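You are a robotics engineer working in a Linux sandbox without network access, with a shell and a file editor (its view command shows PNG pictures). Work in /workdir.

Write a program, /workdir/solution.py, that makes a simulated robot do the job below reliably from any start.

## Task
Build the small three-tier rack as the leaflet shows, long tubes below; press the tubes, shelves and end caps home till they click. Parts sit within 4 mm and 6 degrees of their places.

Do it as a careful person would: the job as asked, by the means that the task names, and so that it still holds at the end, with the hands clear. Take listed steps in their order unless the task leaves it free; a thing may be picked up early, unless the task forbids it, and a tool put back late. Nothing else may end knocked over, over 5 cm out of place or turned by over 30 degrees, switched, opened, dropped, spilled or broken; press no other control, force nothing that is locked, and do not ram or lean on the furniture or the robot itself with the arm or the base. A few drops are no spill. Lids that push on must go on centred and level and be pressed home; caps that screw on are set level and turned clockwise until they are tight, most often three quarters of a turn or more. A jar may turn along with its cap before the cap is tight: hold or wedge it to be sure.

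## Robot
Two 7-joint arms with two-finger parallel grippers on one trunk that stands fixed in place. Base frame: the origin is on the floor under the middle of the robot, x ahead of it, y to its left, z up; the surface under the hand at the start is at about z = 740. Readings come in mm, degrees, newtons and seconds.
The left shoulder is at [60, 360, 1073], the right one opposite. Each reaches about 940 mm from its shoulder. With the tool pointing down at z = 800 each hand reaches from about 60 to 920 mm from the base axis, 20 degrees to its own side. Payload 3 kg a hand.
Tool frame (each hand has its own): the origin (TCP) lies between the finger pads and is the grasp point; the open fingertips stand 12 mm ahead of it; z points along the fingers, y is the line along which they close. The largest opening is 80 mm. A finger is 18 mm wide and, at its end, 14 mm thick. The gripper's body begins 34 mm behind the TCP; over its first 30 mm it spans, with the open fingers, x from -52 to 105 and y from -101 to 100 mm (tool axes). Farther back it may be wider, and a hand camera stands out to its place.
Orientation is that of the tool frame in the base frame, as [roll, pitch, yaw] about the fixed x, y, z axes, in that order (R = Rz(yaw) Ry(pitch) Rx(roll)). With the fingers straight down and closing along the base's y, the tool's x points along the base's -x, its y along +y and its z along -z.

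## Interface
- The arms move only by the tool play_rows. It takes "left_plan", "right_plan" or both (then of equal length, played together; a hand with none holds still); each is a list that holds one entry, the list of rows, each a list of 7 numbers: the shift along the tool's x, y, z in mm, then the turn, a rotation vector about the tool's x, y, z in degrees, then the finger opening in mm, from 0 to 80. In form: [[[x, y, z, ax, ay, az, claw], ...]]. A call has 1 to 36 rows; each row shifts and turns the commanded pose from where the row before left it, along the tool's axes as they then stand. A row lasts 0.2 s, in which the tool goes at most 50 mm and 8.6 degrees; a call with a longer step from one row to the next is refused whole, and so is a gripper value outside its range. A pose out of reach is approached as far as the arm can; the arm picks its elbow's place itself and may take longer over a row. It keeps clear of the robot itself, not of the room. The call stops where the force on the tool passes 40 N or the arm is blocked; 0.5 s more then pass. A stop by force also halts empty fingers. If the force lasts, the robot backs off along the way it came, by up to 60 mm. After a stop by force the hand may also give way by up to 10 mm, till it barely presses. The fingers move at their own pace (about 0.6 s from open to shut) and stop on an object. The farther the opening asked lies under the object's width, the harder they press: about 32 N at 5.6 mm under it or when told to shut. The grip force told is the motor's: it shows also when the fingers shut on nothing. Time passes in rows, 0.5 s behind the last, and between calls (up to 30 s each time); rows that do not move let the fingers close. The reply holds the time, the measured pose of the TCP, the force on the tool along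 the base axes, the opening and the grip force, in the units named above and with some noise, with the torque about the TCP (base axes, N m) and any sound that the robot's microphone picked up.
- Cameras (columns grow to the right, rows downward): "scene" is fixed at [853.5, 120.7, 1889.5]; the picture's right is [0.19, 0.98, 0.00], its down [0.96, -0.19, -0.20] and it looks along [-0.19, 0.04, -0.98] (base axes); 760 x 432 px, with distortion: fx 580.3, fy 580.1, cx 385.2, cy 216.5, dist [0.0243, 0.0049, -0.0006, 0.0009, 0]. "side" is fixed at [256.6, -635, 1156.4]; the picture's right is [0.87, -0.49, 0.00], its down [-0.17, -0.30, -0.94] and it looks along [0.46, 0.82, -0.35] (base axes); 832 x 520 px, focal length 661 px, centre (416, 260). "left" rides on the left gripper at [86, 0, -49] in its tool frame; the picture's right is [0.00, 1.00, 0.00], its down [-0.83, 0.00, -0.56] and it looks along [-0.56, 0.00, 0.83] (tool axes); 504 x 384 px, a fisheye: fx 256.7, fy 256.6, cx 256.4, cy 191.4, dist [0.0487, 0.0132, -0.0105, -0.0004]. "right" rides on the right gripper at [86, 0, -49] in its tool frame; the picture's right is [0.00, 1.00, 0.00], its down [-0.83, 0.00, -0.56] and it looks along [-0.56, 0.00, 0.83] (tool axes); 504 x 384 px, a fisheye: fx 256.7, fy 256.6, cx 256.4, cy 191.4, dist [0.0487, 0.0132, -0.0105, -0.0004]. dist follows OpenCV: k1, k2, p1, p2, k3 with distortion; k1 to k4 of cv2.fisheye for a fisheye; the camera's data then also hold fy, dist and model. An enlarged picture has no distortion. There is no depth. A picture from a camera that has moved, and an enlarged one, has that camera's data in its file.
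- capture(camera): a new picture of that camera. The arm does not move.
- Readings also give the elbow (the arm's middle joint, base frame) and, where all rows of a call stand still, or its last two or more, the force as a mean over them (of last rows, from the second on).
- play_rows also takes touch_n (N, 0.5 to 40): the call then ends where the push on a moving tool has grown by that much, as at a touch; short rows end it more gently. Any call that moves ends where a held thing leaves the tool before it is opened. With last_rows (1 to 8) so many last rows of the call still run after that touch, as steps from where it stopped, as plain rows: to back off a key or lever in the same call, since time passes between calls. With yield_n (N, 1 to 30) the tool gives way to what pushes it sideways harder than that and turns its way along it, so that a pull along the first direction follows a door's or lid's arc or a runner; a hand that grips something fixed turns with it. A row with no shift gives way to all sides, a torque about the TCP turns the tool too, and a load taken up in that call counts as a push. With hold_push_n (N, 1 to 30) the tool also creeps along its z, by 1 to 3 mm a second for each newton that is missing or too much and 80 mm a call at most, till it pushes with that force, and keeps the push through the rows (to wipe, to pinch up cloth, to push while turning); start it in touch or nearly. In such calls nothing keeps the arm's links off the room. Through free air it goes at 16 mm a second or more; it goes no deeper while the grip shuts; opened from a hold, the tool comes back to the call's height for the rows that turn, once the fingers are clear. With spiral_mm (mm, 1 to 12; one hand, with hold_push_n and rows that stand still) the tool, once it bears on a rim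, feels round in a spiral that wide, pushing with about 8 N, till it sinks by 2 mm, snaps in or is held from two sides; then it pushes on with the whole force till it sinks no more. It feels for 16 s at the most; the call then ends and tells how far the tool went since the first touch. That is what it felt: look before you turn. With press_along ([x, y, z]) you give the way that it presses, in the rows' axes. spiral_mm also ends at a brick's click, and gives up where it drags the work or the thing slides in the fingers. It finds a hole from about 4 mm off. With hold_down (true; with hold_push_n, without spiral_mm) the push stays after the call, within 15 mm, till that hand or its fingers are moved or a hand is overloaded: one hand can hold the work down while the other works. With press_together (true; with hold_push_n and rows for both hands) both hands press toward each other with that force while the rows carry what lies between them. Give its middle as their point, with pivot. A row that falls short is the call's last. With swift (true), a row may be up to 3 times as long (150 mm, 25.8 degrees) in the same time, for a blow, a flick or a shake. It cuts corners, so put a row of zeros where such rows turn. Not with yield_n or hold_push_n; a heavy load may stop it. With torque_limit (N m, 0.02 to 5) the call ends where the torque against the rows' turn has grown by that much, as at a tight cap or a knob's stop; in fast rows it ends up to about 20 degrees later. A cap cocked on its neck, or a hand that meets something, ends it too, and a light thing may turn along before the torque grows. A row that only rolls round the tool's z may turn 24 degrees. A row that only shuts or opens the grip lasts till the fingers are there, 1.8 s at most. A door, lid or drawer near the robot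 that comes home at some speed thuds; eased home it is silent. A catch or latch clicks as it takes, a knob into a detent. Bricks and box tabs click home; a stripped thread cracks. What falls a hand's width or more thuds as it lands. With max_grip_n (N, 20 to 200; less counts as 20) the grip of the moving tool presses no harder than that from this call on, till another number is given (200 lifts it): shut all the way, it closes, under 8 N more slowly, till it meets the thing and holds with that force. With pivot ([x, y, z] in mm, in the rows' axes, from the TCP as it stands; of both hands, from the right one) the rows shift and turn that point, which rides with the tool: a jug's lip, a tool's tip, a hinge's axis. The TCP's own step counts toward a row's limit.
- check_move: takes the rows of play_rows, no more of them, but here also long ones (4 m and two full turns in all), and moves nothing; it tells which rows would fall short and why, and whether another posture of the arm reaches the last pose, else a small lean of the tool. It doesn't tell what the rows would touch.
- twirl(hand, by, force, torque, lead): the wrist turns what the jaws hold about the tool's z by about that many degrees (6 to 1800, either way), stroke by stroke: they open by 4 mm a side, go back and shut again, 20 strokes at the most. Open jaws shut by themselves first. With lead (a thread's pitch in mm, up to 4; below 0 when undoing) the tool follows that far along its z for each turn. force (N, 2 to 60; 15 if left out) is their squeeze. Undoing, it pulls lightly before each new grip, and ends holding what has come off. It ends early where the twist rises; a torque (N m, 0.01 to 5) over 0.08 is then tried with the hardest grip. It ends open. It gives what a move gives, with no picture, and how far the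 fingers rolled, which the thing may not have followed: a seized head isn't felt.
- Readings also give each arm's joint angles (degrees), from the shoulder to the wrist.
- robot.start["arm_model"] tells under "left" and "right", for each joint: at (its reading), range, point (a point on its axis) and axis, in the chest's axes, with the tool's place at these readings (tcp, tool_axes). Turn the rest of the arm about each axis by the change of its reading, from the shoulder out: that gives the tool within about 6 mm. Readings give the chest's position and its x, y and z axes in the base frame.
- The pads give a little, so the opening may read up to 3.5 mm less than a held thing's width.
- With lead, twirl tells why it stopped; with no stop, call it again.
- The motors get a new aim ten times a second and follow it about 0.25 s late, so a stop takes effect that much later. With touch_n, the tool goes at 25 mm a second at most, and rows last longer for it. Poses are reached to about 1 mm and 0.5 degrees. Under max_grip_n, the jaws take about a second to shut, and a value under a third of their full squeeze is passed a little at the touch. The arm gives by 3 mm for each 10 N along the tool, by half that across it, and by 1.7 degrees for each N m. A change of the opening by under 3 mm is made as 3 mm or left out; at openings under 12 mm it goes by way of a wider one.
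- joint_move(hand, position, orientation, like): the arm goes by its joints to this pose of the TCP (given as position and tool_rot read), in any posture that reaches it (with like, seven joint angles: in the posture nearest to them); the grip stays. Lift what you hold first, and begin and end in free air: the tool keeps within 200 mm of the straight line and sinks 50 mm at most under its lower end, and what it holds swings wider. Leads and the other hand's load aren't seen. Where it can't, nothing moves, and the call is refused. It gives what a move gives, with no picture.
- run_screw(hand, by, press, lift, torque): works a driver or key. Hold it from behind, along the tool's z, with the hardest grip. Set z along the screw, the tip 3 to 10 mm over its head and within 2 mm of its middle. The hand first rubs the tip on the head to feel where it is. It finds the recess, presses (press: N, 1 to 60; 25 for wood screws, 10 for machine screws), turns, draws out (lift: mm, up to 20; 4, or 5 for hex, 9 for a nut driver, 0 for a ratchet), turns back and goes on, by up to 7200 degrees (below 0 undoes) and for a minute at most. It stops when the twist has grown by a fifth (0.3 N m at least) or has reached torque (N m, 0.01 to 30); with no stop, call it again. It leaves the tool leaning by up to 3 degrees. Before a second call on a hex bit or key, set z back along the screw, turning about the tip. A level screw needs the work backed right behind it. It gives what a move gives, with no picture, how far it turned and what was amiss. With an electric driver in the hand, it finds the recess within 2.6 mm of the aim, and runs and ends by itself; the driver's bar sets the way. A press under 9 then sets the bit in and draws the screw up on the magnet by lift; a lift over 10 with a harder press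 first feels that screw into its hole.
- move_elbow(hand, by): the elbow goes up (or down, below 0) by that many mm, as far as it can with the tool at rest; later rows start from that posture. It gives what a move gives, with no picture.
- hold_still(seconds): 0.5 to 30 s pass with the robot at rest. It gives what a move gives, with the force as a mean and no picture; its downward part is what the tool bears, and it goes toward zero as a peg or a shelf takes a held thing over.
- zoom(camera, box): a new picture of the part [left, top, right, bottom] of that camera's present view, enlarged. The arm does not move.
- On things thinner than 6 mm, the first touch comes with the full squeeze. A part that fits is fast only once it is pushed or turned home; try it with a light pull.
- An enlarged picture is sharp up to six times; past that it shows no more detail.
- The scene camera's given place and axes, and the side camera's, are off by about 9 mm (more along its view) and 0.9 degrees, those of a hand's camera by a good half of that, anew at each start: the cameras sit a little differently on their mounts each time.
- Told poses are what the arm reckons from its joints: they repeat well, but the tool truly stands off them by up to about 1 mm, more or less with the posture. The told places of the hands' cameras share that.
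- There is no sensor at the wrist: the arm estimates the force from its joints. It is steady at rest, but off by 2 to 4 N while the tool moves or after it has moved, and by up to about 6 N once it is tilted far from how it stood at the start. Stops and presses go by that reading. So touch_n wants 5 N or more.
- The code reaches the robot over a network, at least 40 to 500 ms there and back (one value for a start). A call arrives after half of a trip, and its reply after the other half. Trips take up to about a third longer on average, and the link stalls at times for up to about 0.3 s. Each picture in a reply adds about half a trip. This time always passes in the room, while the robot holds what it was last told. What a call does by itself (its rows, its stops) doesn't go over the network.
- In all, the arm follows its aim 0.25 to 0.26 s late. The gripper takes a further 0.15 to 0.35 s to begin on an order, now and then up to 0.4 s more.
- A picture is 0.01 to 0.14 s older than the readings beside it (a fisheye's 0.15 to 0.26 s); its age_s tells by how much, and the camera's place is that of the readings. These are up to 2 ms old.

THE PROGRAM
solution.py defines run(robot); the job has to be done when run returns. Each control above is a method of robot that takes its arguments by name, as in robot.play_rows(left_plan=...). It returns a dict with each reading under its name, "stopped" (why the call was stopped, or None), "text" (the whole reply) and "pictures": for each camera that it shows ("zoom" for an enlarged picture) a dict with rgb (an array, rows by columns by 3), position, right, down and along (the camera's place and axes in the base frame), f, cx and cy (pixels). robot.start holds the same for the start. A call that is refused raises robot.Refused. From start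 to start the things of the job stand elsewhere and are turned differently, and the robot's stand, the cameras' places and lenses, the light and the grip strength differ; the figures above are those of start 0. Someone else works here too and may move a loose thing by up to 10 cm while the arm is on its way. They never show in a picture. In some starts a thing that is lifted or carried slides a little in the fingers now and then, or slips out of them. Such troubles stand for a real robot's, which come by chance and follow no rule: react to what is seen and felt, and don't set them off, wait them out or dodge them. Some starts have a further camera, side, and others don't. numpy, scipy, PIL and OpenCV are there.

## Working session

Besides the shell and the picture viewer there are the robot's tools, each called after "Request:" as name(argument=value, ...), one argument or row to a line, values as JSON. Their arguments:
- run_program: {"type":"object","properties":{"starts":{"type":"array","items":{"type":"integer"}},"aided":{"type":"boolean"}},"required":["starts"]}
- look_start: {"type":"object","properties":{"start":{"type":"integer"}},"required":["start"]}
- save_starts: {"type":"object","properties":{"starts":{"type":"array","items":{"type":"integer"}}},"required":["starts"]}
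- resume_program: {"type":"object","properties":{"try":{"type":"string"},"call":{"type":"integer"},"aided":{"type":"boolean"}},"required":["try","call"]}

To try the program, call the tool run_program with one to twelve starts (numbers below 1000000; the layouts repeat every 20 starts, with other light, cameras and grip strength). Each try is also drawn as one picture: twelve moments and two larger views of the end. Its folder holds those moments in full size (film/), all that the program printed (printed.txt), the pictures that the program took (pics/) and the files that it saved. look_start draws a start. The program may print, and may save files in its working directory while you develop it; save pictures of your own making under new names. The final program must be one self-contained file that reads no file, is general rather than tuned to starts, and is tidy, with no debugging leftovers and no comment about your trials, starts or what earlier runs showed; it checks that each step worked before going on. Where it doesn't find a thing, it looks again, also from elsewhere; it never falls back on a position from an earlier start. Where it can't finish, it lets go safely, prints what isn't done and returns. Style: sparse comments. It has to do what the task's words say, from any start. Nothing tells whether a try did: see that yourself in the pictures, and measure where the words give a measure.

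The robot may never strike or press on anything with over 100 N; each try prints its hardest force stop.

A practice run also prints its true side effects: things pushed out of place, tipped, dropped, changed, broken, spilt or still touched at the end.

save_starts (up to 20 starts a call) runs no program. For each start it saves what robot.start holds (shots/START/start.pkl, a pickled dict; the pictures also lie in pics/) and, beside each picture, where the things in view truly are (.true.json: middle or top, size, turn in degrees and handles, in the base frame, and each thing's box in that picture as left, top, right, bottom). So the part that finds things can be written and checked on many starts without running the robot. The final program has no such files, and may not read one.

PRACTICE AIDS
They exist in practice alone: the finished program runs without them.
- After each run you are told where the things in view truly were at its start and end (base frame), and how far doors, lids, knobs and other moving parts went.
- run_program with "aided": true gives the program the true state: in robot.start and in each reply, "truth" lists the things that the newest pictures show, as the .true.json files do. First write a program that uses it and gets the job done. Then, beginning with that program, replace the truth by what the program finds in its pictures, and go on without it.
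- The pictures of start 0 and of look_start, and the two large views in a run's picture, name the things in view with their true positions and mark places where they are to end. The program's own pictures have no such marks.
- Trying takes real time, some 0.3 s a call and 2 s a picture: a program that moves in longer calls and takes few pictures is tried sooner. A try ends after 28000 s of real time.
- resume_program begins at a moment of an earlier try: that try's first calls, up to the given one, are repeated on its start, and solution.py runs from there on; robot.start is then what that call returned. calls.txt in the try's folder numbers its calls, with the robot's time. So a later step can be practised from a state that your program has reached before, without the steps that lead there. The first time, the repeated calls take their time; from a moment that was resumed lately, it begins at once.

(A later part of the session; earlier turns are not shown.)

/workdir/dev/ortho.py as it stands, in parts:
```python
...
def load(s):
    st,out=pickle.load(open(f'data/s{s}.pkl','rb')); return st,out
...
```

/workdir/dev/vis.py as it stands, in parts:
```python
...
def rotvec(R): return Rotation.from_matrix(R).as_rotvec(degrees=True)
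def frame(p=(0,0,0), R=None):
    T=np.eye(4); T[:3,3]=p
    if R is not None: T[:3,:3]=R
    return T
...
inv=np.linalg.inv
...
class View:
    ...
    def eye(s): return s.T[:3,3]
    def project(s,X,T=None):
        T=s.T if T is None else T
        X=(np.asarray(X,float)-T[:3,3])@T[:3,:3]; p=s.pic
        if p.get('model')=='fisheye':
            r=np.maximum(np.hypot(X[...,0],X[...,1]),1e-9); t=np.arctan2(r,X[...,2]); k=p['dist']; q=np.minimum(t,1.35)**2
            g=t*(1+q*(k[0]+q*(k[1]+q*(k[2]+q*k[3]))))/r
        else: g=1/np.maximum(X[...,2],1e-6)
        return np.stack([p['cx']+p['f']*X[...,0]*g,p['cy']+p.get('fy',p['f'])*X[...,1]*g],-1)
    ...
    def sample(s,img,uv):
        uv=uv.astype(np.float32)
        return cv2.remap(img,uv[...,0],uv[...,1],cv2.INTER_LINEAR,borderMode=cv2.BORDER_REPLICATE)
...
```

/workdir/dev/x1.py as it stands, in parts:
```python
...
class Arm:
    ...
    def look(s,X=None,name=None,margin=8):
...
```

View /workdir/v/t1.png

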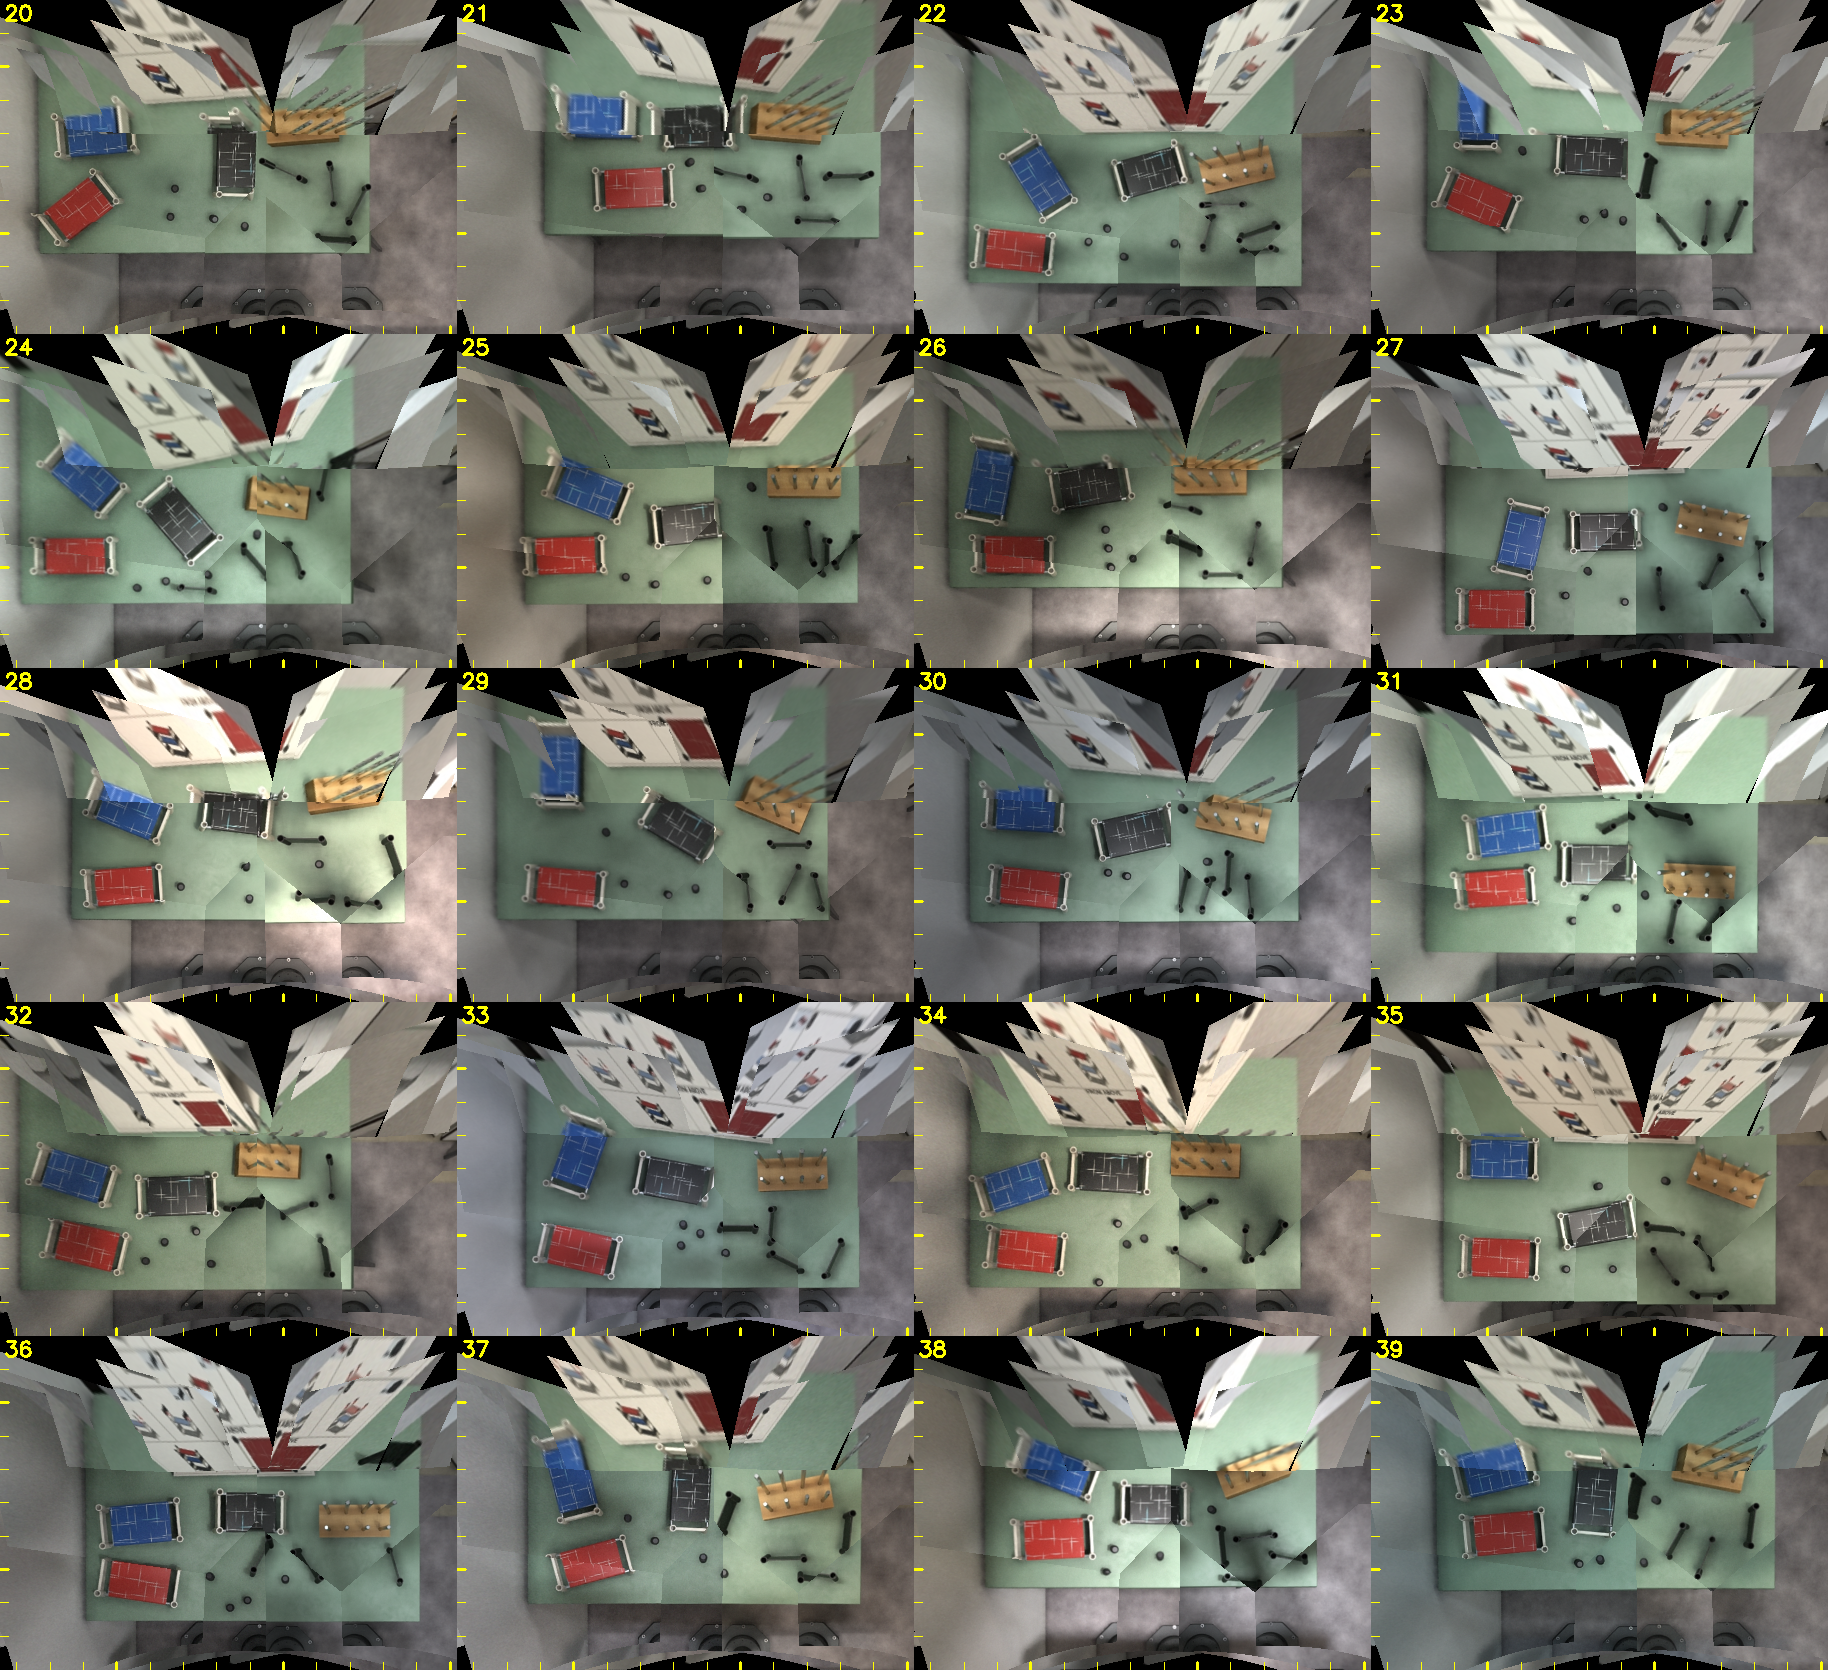

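View /workdir/start0/pics/000_scene.png

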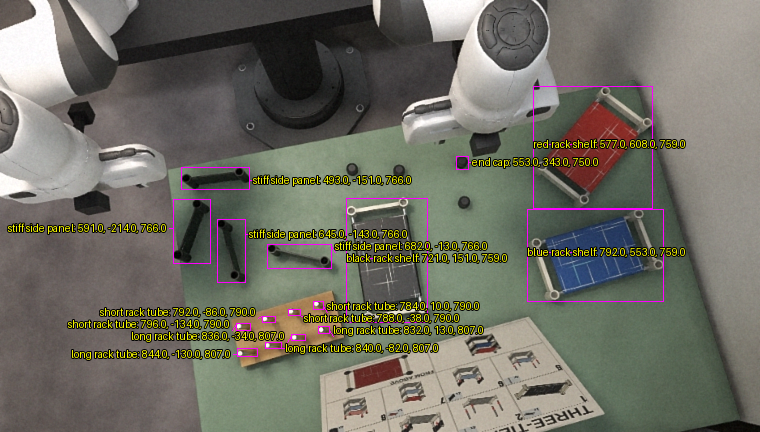

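```bash
cd /workdir; cat > dev/c1.py <<'E'
import sys; sys.path.insert(0,'dev')
from vis import *; from ortho import load
def pose(r,s): return frame(r[s+'_position'],Rotation.from_euler('xyz',r[s+'_tool_rot'],degrees=True).as_matrix())
RC=Rotation.from_matrix(np.c_[[0,1,0],[-.8269,0,-.5624],[-.5624,0,.8269]]).as_matrix()
for s in (20,21,22,29):
    st,out=load(s); print(s)
    for side in('left','right'):
        for r,p in [(st,st['pictures'][side])]+[(o['read'],o['pic']) for o in out if o['side']==side]:
            M=inv(pose(r,side))@View(p).T; print('  ',side,M[:3,3],rotvec(RC.T@M[:3,:3]),r[side+'_position'],r[side+'_joint angles'],r[side+'_elbow'])
print({k:v for k,v in p.items() if k!='rgb'})
print(st['arm_model']['right'])
print([k for k in st])
E
python3 dev/c1.py; ls runs/015_start15/pics | head; cat runs/015_start15/pics/$(ls runs/015_start15/pics | grep zoom.json | head -1)
```

```text
20
   left [ 85.9   0.6 -49.4] [-0.03  0.04  0.03] [456.8, 261.4, 1074.4] [5.6, -24.6, 7.9, 143.2, 3.7, 61.2, 10.9] [2.0, 354.1, 1394.0]
   left [ 85.74   0.37 -49.6 ] [-0.09  0.05  0.07] [479.4, 370.1, 1079.9] [-1.7, -15.2, -0.5, 131.9, 1.8, 75.3, 7.3] [55.8, 360.9, 1399.9]
   left [ 85.26   0.19 -50.33] [-0.1   0.05 -0.03] [659.7, 329.8, 1060.1] [1.0, 24.4, 1.9, 83.8, 0.2, 93.8, 2.8] [265.9, 354.1, 1327.1]
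   left [ 85.55   0.74 -49.53] [0.03 0.   0.05] [469.6, 120.1, 1079.2] [14.1, -6.9, 13.5, 123.2, 7.4, 74.1, 24.8] [96.0, 330.9, 1395.8]
   right [ 86.4  -0.6 -49.9] [ 0.01 -0.02  0.05] [555.8, -183.5, 1021.3] [13.1, -0.4, 6.4, 126.8, 0.1, 53.7, 19.6] [136.0, -332.7, 1390.1]
   right [ 86.76  -0.35 -49.95] [ 0.02 -0.03 -0.06] [479.9, -340.3, 1080.1] [5.1, -15.2, -2.9, 131.8, 0.8, 75.3, 7.3] [57.0, -364.1, 1400.1]
   right [ 86.73  -0.25 -49.53] [ 0.01 -0.02  0.02] [659.5, -170.5, 1059.8] [12.5, 29.8, 4.1, 75.8, 4.3, 95.5, 16.2] [281.9, -305.0, 1307.0]
   right [ 86.19  -0.54 -49.4 ] [-0.03  0.03 -0.02] [469.6, -10.4, 1080.2] [25.2, 3.8, 13.1, 111.0, 6.8, 75.0, 36.1] [143.9, -300.1, 1383.0]
21
   left [ 86.1    0.35 -49.4 ] [0.01 0.1  0.08] [574.7, 174.7, 1039.2] [14.4, 1.8, 5.5, 121.3, -0.3, 57.0, 19.9] [147.0, 330.2, 1385.9]
   left [ 86.    -0.91 -48.78] [0.02 0.31 0.26] [479.6, 370.4, 1080.9] [3.9, -15.4, -5.7, 131.9, 0.5, 75.2, 8.5] [56.2, 368.8, 1398.9]
   left [ 86.55   0.92 -49.06] [0.09 0.09 0.04] [660.3, 329.3, 1059.7] [5.3, 24.5, -3.5, 83.8, 2.3, 93.7, 1.5] [266.1, 346.1, 1326.0]
   left [ 85.84   1.03 -49.3 ] [0.03 0.06 0.09] [469.4, 119.4, 1079.5] [19.4, -6.6, 8.5, 123.1, 6.8, 74.3, 25.4] [98.0, 333.8, 1396.0]
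   right [ 86.1   -0.55 -49.6 ] [0.07 0.06 0.04] [526.1, -259.2, 1071.8] [5.8, -12.1, 6.1, 132.0, 1.5, 60.0, 11.1] [73.1, -349.9, 1398.8]
   right [ 85.9   -0.43 -49.68] [0.11 0.05 0.02] [479.5, -340.6, 1080.2] [1.5, -15.4, 0.4, 132.1, 1.7, 75.0, 6.2] [56.0, -359.9, 1400.0]
   right [ 86.45  -0.78 -50.17] [-0.01  0.09  0.1 ] [659.4, -169.8, 1059.0] [10.2, 30.1, 7.5, 75.6, 2.5, 95.6, 17.3] [283.8, -309.0, 1306.0]
   right [ 86.48  -0.65 -49.88] [0.07 0.03 0.04] [469.7, -9.9, 1079.9] [21.9, 3.9, 16.5, 111.0, 6.5, 75.0, 36.4] [144.0, -301.0, 1382.7]
22
   left [ 86.21   0.15 -49.05] [ 0.01 -0.09 -0.08] [617.9, 248.7, 1070.9] [6.9, 3.6, 4.5, 114.1, -0.3, 62.2, 11.4] [161.0, 341.0, 1383.0]
   left [ 85.58  -0.41 -49.31] [ 0.23 -0.13 -0.02] [479.7, 369.9, 1080.2] [0.4, -15.4, -2.4, 132.1, 1.2, 75.0, 7.8] [56.0, 363.0, 1399.9]
   left [ 86.4    0.03 -48.69] [-0.02 -0.04 -0.04] [660.4, 330.0, 1059.6] [2.6, 24.5, -0.1, 83.8, 1.1, 93.6, 2.3] [266.0, 350.9, 1325.9]
   left [ 86.19   0.41 -49.4 ] [-0.02 -0.15 -0.09] [469.5, 119.7, 1080.1] [16.2, -6.6, 11.7, 122.9, 7.0, 74.6, 24.9] [97.1, 332.1, 1396.1]
   right [ 85.7  -0.2 -49.6] [ 0.02 -0.09 -0.09] [525.5, -225.3, 1064.2] [10.6, -10.3, 5.4, 131.3, 1.1, 59.0, 15.3] [83.0, -348.0, 1398.9]
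   right [ 85.67   0.27 -49.57] [ 0.03 -0.21 -0.08] [480.1, -340.2, 1080.5] [4.5, -15.2, -2.4, 131.8, 1.1, 75.2, 7.0] [57.0, -364.0, 1399.9]
   right [ 85.77  -0.17 -49.38] [ 0.01 -0.05 -0.02] [659.4, -169.8, 1059.8] [12.3, 29.8, 4.6, 75.7, 3.7, 95.5, 16.3] [281.9, -305.2, 1305.9]
   right [ 85.57  -0.5  -49.84] [ 0.08 -0.04  0.03] [469.6, -10.0, 1080.0] [24.6, 3.8, 13.7, 111.0, 6.9, 75.0, 36.0] [144.1, -300.0, 1383.0]
29
   left [ 85.51   0.   -49.55] [ 0.01 -0.03  0.06] [601.4, 312.4, 996.8] [5.3, 4.2, -0.3, 125.0, 0.0, 50.8, 5.0] [165.0, 351.1, 1382.0]
   left [ 85.05  -0.3  -49.32] [ 0.1  -0.02  0.17] [480.1, 370.0, 1080.9] [1.7, -15.3, -3.6, 131.9, 0.9, 75.2, 8.0] [56.0, 364.9, 1400.2]
   left [ 85.67   0.08 -49.73] [-0.03 -0.01  0.08] [659.2, 330.3, 1059.8] [3.7, 24.3, -1.5, 84.0, 1.3, 93.7, 2.1] [265.0, 348.9, 1327.0]
   left [ 85.57  -0.03 -49.46] [-0.03  0.01  0.1 ] [470.7, 119.6, 1080.2] [17.3, -6.5, 10.5, 122.8, 7.0, 74.5, 25.0] [98.0, 332.1, 1396.2]
   right [ 86.69   0.5  -50.05] [-0.03 -0.03  0.09] [558.8, -217.6, 1055.2] [11.0, -3.9, 4.8, 125.5, 0.4, 58.4, 15.7] [117.9, -341.9, 1393.9]
   right [ 86.88   0.31 -49.35] [-0.01 -0.03 -0.06] [479.6, -339.7, 1080.5] [4.8, -15.2, -2.6, 131.8, 1.1, 75.4, 6.9] [57.0, -364.0, 1400.1]
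   right [ 87.56  -0.29 -49.61] [-0.14  0.04  0.13] [660.1, -170.0, 1059.5] [12.4, 30.0, 4.4, 75.5, 3.9, 95.7, 16.3] [283.2, -305.0, 1306.1]
   right [ 86.93   0.05 -49.74] [-0.02  0.04  0.05] [470.2, -9.7, 1079.8] [24.9, 3.8, 13.4, 111.1, 6.7, 74.7, 36.3] [143.1, -299.9, 1383.0]
{'position': array([ 395.4,   -9.3, 1146.4]), 'right': array([ 0.,  1., -0.]), 'down': array([ 0.92, -0.  ,  0.38]), 'along': array([ 0.38, -0.  , -0.92]), 'f': 256.7, 'cx': 256.4, 'cy': 191.4, 'fy': 256.6, 'dist': array([ 0.05,  0.01, -0.01, -0.  ]), 'model': 'fisheye', 'age_s': 0.215}
{'at': [11.0, -3.85, 4.84, 125.52, 0.44, 58.43, 15.65], 'range': [[-164.0, 164.0], [-99.0, 99.0], [-164.0, 164.0], [6.0, 174.0], [-164.0, 164.0], [-33.0, 179.0], [-209.0, 119.0]], 'point': [[60.0, -360.0, 0.0], [60.0, -360.0, 0.0], [39.2, -364.1, 315.3], [118.3, -341.6, 320.8], [474.6, -241.4, 189.3], [474.6, -241.4, 189.3], [559.1, -217.7, 82.2]], 'axis': [[0.0, 0.0, 1.0], [-0.1908, 0.9816, 0.0], [-0.066, -0.0128, 0.9977], [-0.2727, 0.9621, -0.0057], [0.8195, 0.2292, -0.5252], [-0.2689, 0.9632, 0.0008], [-0.0021, 0.0003, -1.0]], 'slides': [False, False, False, False, False, False, False], 'tcp': [558.9, -217.6, -17.8], 'tool_axes': [[-1.0, 0.001, 0.0021], [0.001, 1.0, 0.0003], [-0.0021, 0.0003, -1.0]]}
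['stopped', 'text', 'time_s', 'left_position', 'left_tool_rot', 'left_force', 'left_wrist_torque', 'left_grip_width', 'left_grasp_force', 'left_joint angles', 'left_elbow', 'right_position', 'right_tool_rot', 'right_force', 'right_wrist_torque', 'right_grip_width', 'right_grasp_force', 'right_joint angles', 'right_elbow', 'chest position', 'chest axes', 'pictures', 'arm_model']
388_left.json
388_left.png
389_right.json
389_right.png
391_zoom.json
391_zoom.png
394_zoom.json
394_zoom.png
402_zoom.json
402_zoom.png
{"position": [371.3, 168.2, 1160.8], "right": [-0.0236, 0.9993, 0.0297], "down": [0.8301, 0.003, 0.5576], "along": [0.557, 0.0378, -0.8296], "f": 358.5, "cx": 279.8, "cy": 204.4, "age_s": 0.178}
```

```bash
cd /workdir; grep -h -E "^(tube|held|socket|panel|cap|cal|same|\[)" runs/01[0-6]_start15/printed.txt runs/00[5-9]*/printed.txt | cut -c1-170 | head -70; ls runs
```

```text
[523.6  174.72 739.87] 99.0227591800979 0.6166089773178101
[723.6  463.99 739.07] 88.66135607228073 0.7580953240394592
held [-0.21  0.53 -0.77] [ 0.28  0.07 -0.05] 0.15047578513622284
held [-0.67 -0.96 -1.31] [ 0.21  0.35 -0.53] 0.1549016535282135
[523.63 174.55 739.8 ] 99.00390031692372 0.612882137298584
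[723.57 463.89 739.22] -91.31542189406775 0.8090968728065491
held [ 0.45  0.06 -0.37] [-0.05  0.02  0.18] 0.7419748902320862
held [ 0.49 -0.22 -0.34] [-0.15  0.04  0.11] 0.7109082937240601
same picture [  1.19   0.57 157.26] [ -0.17  -0.11 179.65] 0.7077031135559082 0.7111321687698364
[[876.0, 914.0, 0]]
[[876.0, 914.0, 0]]
[[876.0, 914.0, 0]]
[[876.0, 914.0, 0]]
[('black', [740.0, 778.0], 0), ('blue ', [882.0, 921.0], 0), ('red r', [740.0, 778.0], 0)]
[('black', [740.0, 778.0], 0), ('blue ', [875.0, 913.0], 0), ('red r', [740.0, 778.0], 0)]
[('black', [742.0, 784.0], 1), ('blue ', [877.0, 919.0], 1), ('red r', [740.0, 778.0], 0)]
tube [ 664.84 -128.11  744.99] [-0. -0.  1.] 0.5165506601333618
held [-0.27  0.19 74.71] [-0.57 -0.47 74.72] [ 0. -0. -1.] 0.8023500442504883
socket [560.23 287.54 913.  ] [560.6  287.19 913.04] 0.7844334244728088
tube [ 647.37 -173.    744.99] [ 0. -0.  1.] 0.5777670741081238
held [-0.3  -0.31 73.31] [-0.46  0.2  73.29] [-0.   -0.01 -1.  ] 0.9085767269134521
socket [457.89 270.87 913.04] [459.84 270.43 913.1 ] 0.5697072744369507
tube [ 629.59 -217.94  744.99] [ 0. -0.  1.] 0.6289627552032471
held [ 0.41 -0.6  74.81] [ 0.17 -0.71 74.81] [-0. -0. -1.] 0.8935388326644897
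socket [594.86  78.9  913.09] [595.11  76.52 913.1 ] 0.7537298798561096
tube [ 612.25 -262.84  744.97] [-0.  0.  1.] 0.6943542957305908
held [-0.91  0.21 74.53] [-0.89 -0.57 74.53] [ 0. -0. -1.] 0.914029598236084
socket [492.37  60.38 913.1 ] [492.74  59.71 913.16] 0.7014017701148987
[526.97 170.84 875.09] 99.04704064893647 0.8171446323394775
panel [ 448.43 -145.03  739.84] 113.8042554353815 0.7315091490745544
held [-0.85 -0.21 -0.34] [ 0.09 -0.05 -0.06] 0.6844517588615417
panel [ 329.31 -155.89  739.99] 179.8562508304976 0.723375141620636
held [ 0.58 -0.48 -0.14] [-0.09  0.33 -0.09] 0.7028871178627014
[526.39 172.41 874.75] 99.01913256637309 0.5092264413833618
[427.24 461.92 739.12] -92.4335061539204 0.8025785684585571
[{'name': 'black rack shelf', 'centre': [528.0, 172.0, 759.0], 'size': [228.0, 122.0, 38.0], 'yaw': 98.0, 'tilt': 0, 'foot_top_z': [740.0, 778.0]}, {'name': 'stiff side p
[530.88 168.02 974.99] 98.0832840110135 0.14394280314445496
cap [394.05 269.69 739.9 ] 0.44652923941612244
held [ 0.08 -0.48 22.91] [-0.43 -0.28 22.89] 0.4029962718486786
socket [ 467.55  268.86 1013.  ] 0.22515936195850372
[{'name': 'end cap', 'centre': [551.0, 370.0, 752.0], 'size': [24.0, 24.0, 20.0], 'yaw': 57.0, 'tilt': 90, 'foot_top_z': [739.0, 765.0]}, {'name': 'end cap', 'centre': [3
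cap [394.04 130.08 739.83] 0.4113016724586487
held [-0.43  0.07 17.42] [ 0.08 -0.44 17.67] 0.3929767310619354
socket [ 498.55   65.49 1013.01] 0.2575380802154541
[{'name': 'end cap', 'centre': [528.0, 334.0, 752.0], 'size': [24.0, 24.0, 20.0], 'yaw': 57.0, 'tilt': 90, 'foot_top_z': [737.0, 768.0]}, {'name': 'end cap', 'centre': [5
[427.48 461.97 739.13] -92.42040851481401 0.7976043820381165
cap [393.92 269.45 739.84] 0.4036957919597626
held [-0.01  0.09 14.31] [ 0.37 -0.44 14.63] 0.40721824765205383
socket [475.07 354.77 777.12] 0.7071332335472107
[{'name': 'end cap', 'centre': [477.0, 354.0, 783.0], 'size': [24.0, 24.0, 20.0], 'yaw': -19.0, 'tilt': 0, 'foot_top_z': [773.0, 793.0]}]
cap [394.42 130.06 739.89] 0.44521087408065796
held [-0.65  0.52 15.61] [-0.18 -0.37 15.88] 0.4270407259464264
socket [372.83 358.21 777.16] 0.460501104593277
[{'name': 'end cap', 'centre': [477.0, 354.0, 783.0], 'size': [24.0, 24.0, 20.0], 'yaw': -19.0, 'tilt': 0, 'foot_top_z': [773.0, 793.0]}]
cal 0.8717175126075745 [ 0.   -0.01 -0.01]
cal 0.8754763603210449 [1.87 1.26 1.22]
cal 0.8835294246673584 [-0.51 -0.42  0.28]
cal 0.8142111897468567 [-0.13 -0.21 -0.35]
[606.35 149.69 740.25] -89.6770162016714
tube [ 662.7  -104.94  745.04] [0. 0. 1.] 0.6847141981124878
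held [  0.01   0.35 110.11] [  0.03   0.04 110.11] [-0. -0. -1.] 0.7805209755897522
socket [555.03  44.38 778.32] [555.03  44.25 778.31] 0.745406448841095
[('black rack shelf', [608.0, 151.0, 759.0], 0, [740.0, 778.0]), ('long rack tube', [557.0, 45.0, 827.0], 0, [764.0, 889.0]), ('long rack tube', [654.0, -152.0, 807.0], 0
tube [ 653.27 -151.94  745.01] [-0.  0.  1.] 0.7439309358596802
held [ -0.47  -0.42 110.69] [ -0.4   -0.05 110.69] [ 0.  0. -1.] 0.7725332379341125
socket [553.7  254.25 778.39] [554.11 255.59 778.48] 0.764475405216217
[('black rack shelf', [609.0, 152.0, 759.0], 0, [740.0, 778.0]), ('long rack tube', [557.0, 48.0, 827.0], 0, [764.0, 889.0]), ('long rack tube', [558.0, 258.0, 827.0], 0,
tube [ 642.92 -198.83  745.03] [ 0. -0.  1.] 0.7256699800491333
held [ -0.63  -0.26 110.37] [ -0.75  -0.09 110.37] [-0.01  0.   -1.  ] 0.8058924078941345
socket [659.36  46.21 778.17] [660.13  47.82 778.2 ] 0.7201634049415588
002_start1
003_start0
004_start0
005_start0
006_start0
007_start7
008_start15
009_start15
010_start15
011_start15
012_start15
013_start15
014_start15
015_start15
016_start15
017_start25
018_start20
018_start21
018_start22
018_start23
018_start24
018_start26
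018_start27
018_start28
018_start29
018_start30
019_start31
019_start32
019_start33
019_start34
019_start35
019_start36
019_start37
019_start38
019_start39
020_start15
```

```bash
mkdir -p /workdir/src; cd /workdir; cat > src/a_geom.py <<'E'
"""Builds the three-tier rack with both arms, guided by the hand cameras.

Lengths are in mm, angles in degrees. Poses are 4x4 matrices; a part's origin is the middle of its foot.
"""
from dataclasses import dataclass
from itertools import product

import cv2
import numpy as np
from numpy.linalg import inv, norm
from scipy.optimize import least_squares
from scipy.spatial.transform import Rotation


class Trouble(Exception):
    """A step went wrong; it may work after a fresh look."""


# ---------------------------------------------------------------- geometry

def rot(vector):
    return Rotation.from_rotvec(vector, degrees=True).as_matrix()


def rotvec(R):
    return Rotation.from_matrix(R).as_rotvec(degrees=True)


def frame(position=(0, 0, 0), R=np.eye(3)):
    T = np.eye(4)
    T[:3, :3], T[:3, 3] = R, position
    return T


def flat(x, y, z, yaw=0.0):
    c, s = np.cos(np.radians(yaw)), np.sin(np.radians(yaw))
    return np.array([[c, -s, 0, x], [s, c, 0, y], [0, 0, 1, z], [0, 0, 0, 1]])


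def raised(T, dz):
    return flat(0, 0, dz) @ T


def twist(six):
    return frame(six[:3], rot(six[3:]))


def untwist(T):
    return np.r_[T[:3, 3], rotvec(T[:3, :3])]


def apply(T, points):
    return np.asarray(points, float) @ T[:3, :3].T + T[:3, 3]


def unit(v):
    return v / np.maximum(norm(v, axis=-1, keepdims=True), 1e-9)


def wrap(angle, period=360):
    return (angle + period / 2) % period - period / 2


def yaw_of(T):
    return np.degrees(np.arctan2(-T[..., 0, 1], T[..., 1, 1]))


def lean_of(T):
    return np.degrees(np.arccos(np.clip(T[2, 2], -1, 1)))


def down(position, yaw=0.0, tilt=0.0):
    """Tool pose with the fingers down. At yaw 0 the camera is on the robot's side; tilt lowers the camera."""
    c, s = np.cos(np.radians(tilt)), np.sin(np.radians(tilt))
    return flat(*position, yaw) @ frame(R=[[-c, 0, s], [0, 1, 0], [-s, 0, -c]])


class Round:
    """A cylinder or cone along z. Rims 0 and 1 are its foot and its top."""

    def __init__(self, height, radius, top_radius=None, rims=(0, 1), bore=None):
        self.height, self.r0, self.r1 = height, radius, top_radius or radius
        self.rings = [((0, self.r0), (height, self.r1))[k] for k in rims] + ([(height, bore)] if bore else [])

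    def edges(self, eye, step):
        points, tangents = [np.zeros((0, 3))], [np.zeros((0, 3))]
        for z, r in self.rings:
            a = np.linspace(0, 2 * np.pi, int(3 * np.pi * r / step) + 6, endpoint=False)
            points.append(np.c_[r * np.cos(a), r * np.sin(a), a * 0 + z])
            tangents.append(np.c_[-np.sin(a), np.cos(a), a * 0])
        grazing = (self.r0 + (self.r1 - self.r0) * eye[2] / self.height) / max(norm(eye[:2]), 1e-6)
        if abs(grazing) < 1:
            n = int(self.height / step) + 1
            for a in np.arctan2(eye[1], eye[0]) + np.arccos(grazing) * np.array([-1, 1]):
                out = np.array([np.cos(a), np.sin(a), 0])
                side = (self.r1 - self.r0) * out + [0, 0, self.height]
                points.append(self.r0 * out + (np.arange(n)[:, None] + 0.5) / n * side)
                tangents.append(np.tile(unit(side), (n, 1)))
        return np.vstack(points), np.vstack(tangents)

    def hides(self, points, eye, grow):
        ray = eye - points
        dz = np.where(abs(ray[:, 2]) < 1e-9, 1e-9, ray[:, 2])
        a, b = (-grow - points[:, 2]) / dz, (self.height + grow - points[:, 2]) / dz
        lo, hi = np.maximum(np.minimum(a, b), 0), np.minimum(np.maximum(a, b), 1)
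        nearest = -(points[:, :2] * ray[:, :2]).sum(1) / np.maximum((ray[:, :2] ** 2).sum(1), 1e-9)
        hit = np.zeros(len(points), bool)
        for t in (lo, hi, np.clip(nearest, lo, hi)):
            q = points + t[:, None] * ray
            hit |= np.hypot(q[:, 0], q[:, 1]) < self.r0 + (self.r1 - self.r0) * q[:, 2] / self.height + grow
        return hit & (lo < hi)


class Box:
    """A box; only its edges along the given axes are looked for in pictures."""

    def __init__(self, lo, hi, axes=(0, 1, 2)):
        self.lo, self.hi, self.axes = np.minimum(lo, hi) * 1.0, np.maximum(lo, hi) * 1.0, axes

    def corners(self):
        return np.array(list(product(*zip(self.lo, self.hi))))

    def edges(self, eye, step):
        points, tangents = [np.zeros((0, 3))], [np.zeros((0, 3))]
        for k, a, b in product(self.axes, (self.lo, self.hi), (self.lo, self.hi)):
            n = int((self.hi[k] - self.lo[k]) / step / 2) + 1
            line = np.zeros((n, 3))
            line[:, k] = self.lo[k] + (np.arange(n) + 0.5) / n * (self.hi[k] - self.lo[k])
            line[:, k - 1], line[:, k - 2] = a[k - 1], b[k - 2]
            points.append(line)
            tangents.append(np.tile(np.eye(3)[k], (n, 1)))
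        return np.vstack(points), np.vstack(tangents)

    def hides(self, points, eye, grow):
        ray = np.where(abs(eye - points) < 1e-9, 1e-9, eye - points)
        a, b = (self.lo - grow - points) / ray, (self.hi + grow - points) / ray
        return np.maximum(np.minimum(a, b).max(1), 0) < np.minimum(np.maximum(a, b).min(1), 1)

    def distance(self, points):
        beyond = np.maximum(self.lo - points, points - self.hi)
        return norm(np.maximum(beyond, 0), axis=-1) + np.minimum(beyond.max(-1), 0)

    def surface(self, step=14):
        axes = [np.linspace(a, b, int(np.ceil((b - a) / step)) + 1) for a, b in zip(self.lo, self.hi)]
        points = np.array(list(product(*axes)))
        return points[self.distance(points) > -1e-6]


def placed(model, T):
    """A model is a list of (solid, pose)."""
    return [(solid, T @ pose) for solid, pose in model]


def hidden(model, points, eye, grow):
    hit = np.zeros(len(points), bool)
    for solid, pose in model:
        back = inv(pose)
        hit |= solid.hides(apply(back, points), apply(back, eye), grow)
    return hit


# ---------------------------------------------------------------- the parts

HERE = np.eye(4)
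TABLE = 740.0
SOCKETS = [(105 * i, 52 * j) for i in (-1, 1) for j in (-1, 1)]
SOCKET_HEIGHT, SOCKET_DEPTH, CLOTH_HEIGHT, CAP_DEPTH = 38, 14, 24, 5
HOLES = [(48 * i - 72, 24 * j) for j in (-1, 1) for i in range(4)]
HOLE_FLOOR = 5


@dataclass(eq=False)
class Kind:
    name: str
    model: list
    size: tuple
    dark: bool = False

    def __post_init__(self):
        x, y, self.height = self.size
        self.box = Box((-x / 2, -y / 2, 0), (x / 2, y / 2, self.height))
        self.surface = self.box.surface()


def shelf_kind(name):
    along_x = rot([0, 90, 0])
    model = [(Round(SOCKET_HEIGHT, 9, bore=6.5), flat(x, y, 0)) for x, y in SOCKETS]
    model += [(Box((-82.8, -52, CLOTH_HEIGHT - 1), (82.8, 52, CLOTH_HEIGHT), axes=(1,)), HERE)]
    for s in (-1, 1):
        model += [(Box((-4, -52, 7), (4, 52, 31.5), axes=()), flat(105 * s, 0, 0)),
                  (Round(210, 4, rims=()), frame((-105, 52 * s, 19), along_x)),
                  (Round(165.6, 4.8, rims=()), frame((-82.8, 52 * s, 19), along_x))]
    return Kind(name, model, (228, 122, SOCKET_HEIGHT))


def tube_kind(name, length):
    model = [(Round(1, 4, 5, rims=(0,)), HERE), (Round(length - 2, 5, rims=()), flat(0, 0, 1)),
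             (Round(1, 5, 4, rims=(1,)), flat(0, 0, length - 1))]
    return Kind(name, model, (10, 10, length))


BLACK, BLUE, RED = (shelf_kind(colour + " shelf") for colour in ("black", "blue", "red"))
LONG, SHORT = tube_kind("long tube", 125), tube_kind("short tube", 90)
PANEL = Kind("side panel", [(Round(52, 9, bore=7), flat(0, 52 * s, 0)) for s in (-1, 1)]
             + [(Box((-1.5, -44, 0), (1.5, 44, 52), axes=(1,)), HERE)], (18, 122, 52), dark=True)
CAP = Kind("end cap", [(Round(14, 12), HERE), (Round(6, 12, 6.5, rims=(1,)), flat(0, 0, 14))], (24, 24, 20), dark=True)
BLOCK = Kind("tube block", [(Box((-105, -52.5, 0), (105, 52.5, 25)), HERE)], (210, 105, 25))
SHELVES, TUBES = (BLACK, BLUE, RED), (LONG, SHORT)


@dataclass(eq=False)
class Part:
    kind: Kind
    T: np.ndarray

    @property
    def xy(self):
        return self.T[:2, 3]

    @property
    def model(self):
        return placed(self.kind.model, self.T)

    @property
    def surface(self):
        return apply(self.T, self.kind.surface)

E
cat > dev/c2.py <<'E'
import sys; sys.path.insert(0,'dev')
from vis import *; from ortho import load
ims=[]
for s in (22,24,27,31,33,35,36,37):
    st,out=load(s); T={}
    for o in out+[dict(truth=st['truth'])]:
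        for t in o['truth'] or []:
            if 'tube' in t['name']: T[tuple(t['centre'])]=t
    c=np.mean([k[:2] for k in T],0); yaw=list(T.values())[0]['yaw']; B=flat(*c,740,yaw)
    print(s,len(T),np.round(apply(inv(B),list(T))[:,:2]).tolist())
    v=min((View(o['pic']) for o in out),key=lambda v:np.linalg.norm(v.eye[:2]-c))
    gx,gy=np.meshgrid(np.arange(-130,130,.6),np.arange(80,-80,-.6))
    im=v.sample(v.rgb,v.project(apply(B,np.dstack([gx,gy,gx*0+25]))))[:,:,::-1].copy()
    cv2.rectangle(im,(int(25/.6),int(27.5/.6)),(int(235/.6),int(132.5/.6)),(0,0,255),1)
    for k in T: p=apply(inv(B),k); cv2.circle(im,(int((p[0]+130)/.6),int((80-p[1])/.6)),8,(255,0,0),1)
    ims.append(im)
cv2.imwrite('v/t1.png',np.vstack([np.hstack(ims[:4]),np.hstack(ims[4:])]))
E
python3 dev/c2.py; python3 - <<'E'
import cv2,numpy as np
a=cv2.imread('/workdir/shots/0/pics/000_side.png'); b=cv2.imread('/workdir/shots/7/pics/000_side.png')
cv2.imwrite('/workdir/v/t2.png',np.hstack([a,b]))
E
```

```text
Traceback (most recent call last):
  File "/workdir/dev/c2.py", line 6, in <module>
    for o in out+[dict(truth=st['truth'])]:
                             ~~^^^^^^^^^
KeyError: 'truth'
```

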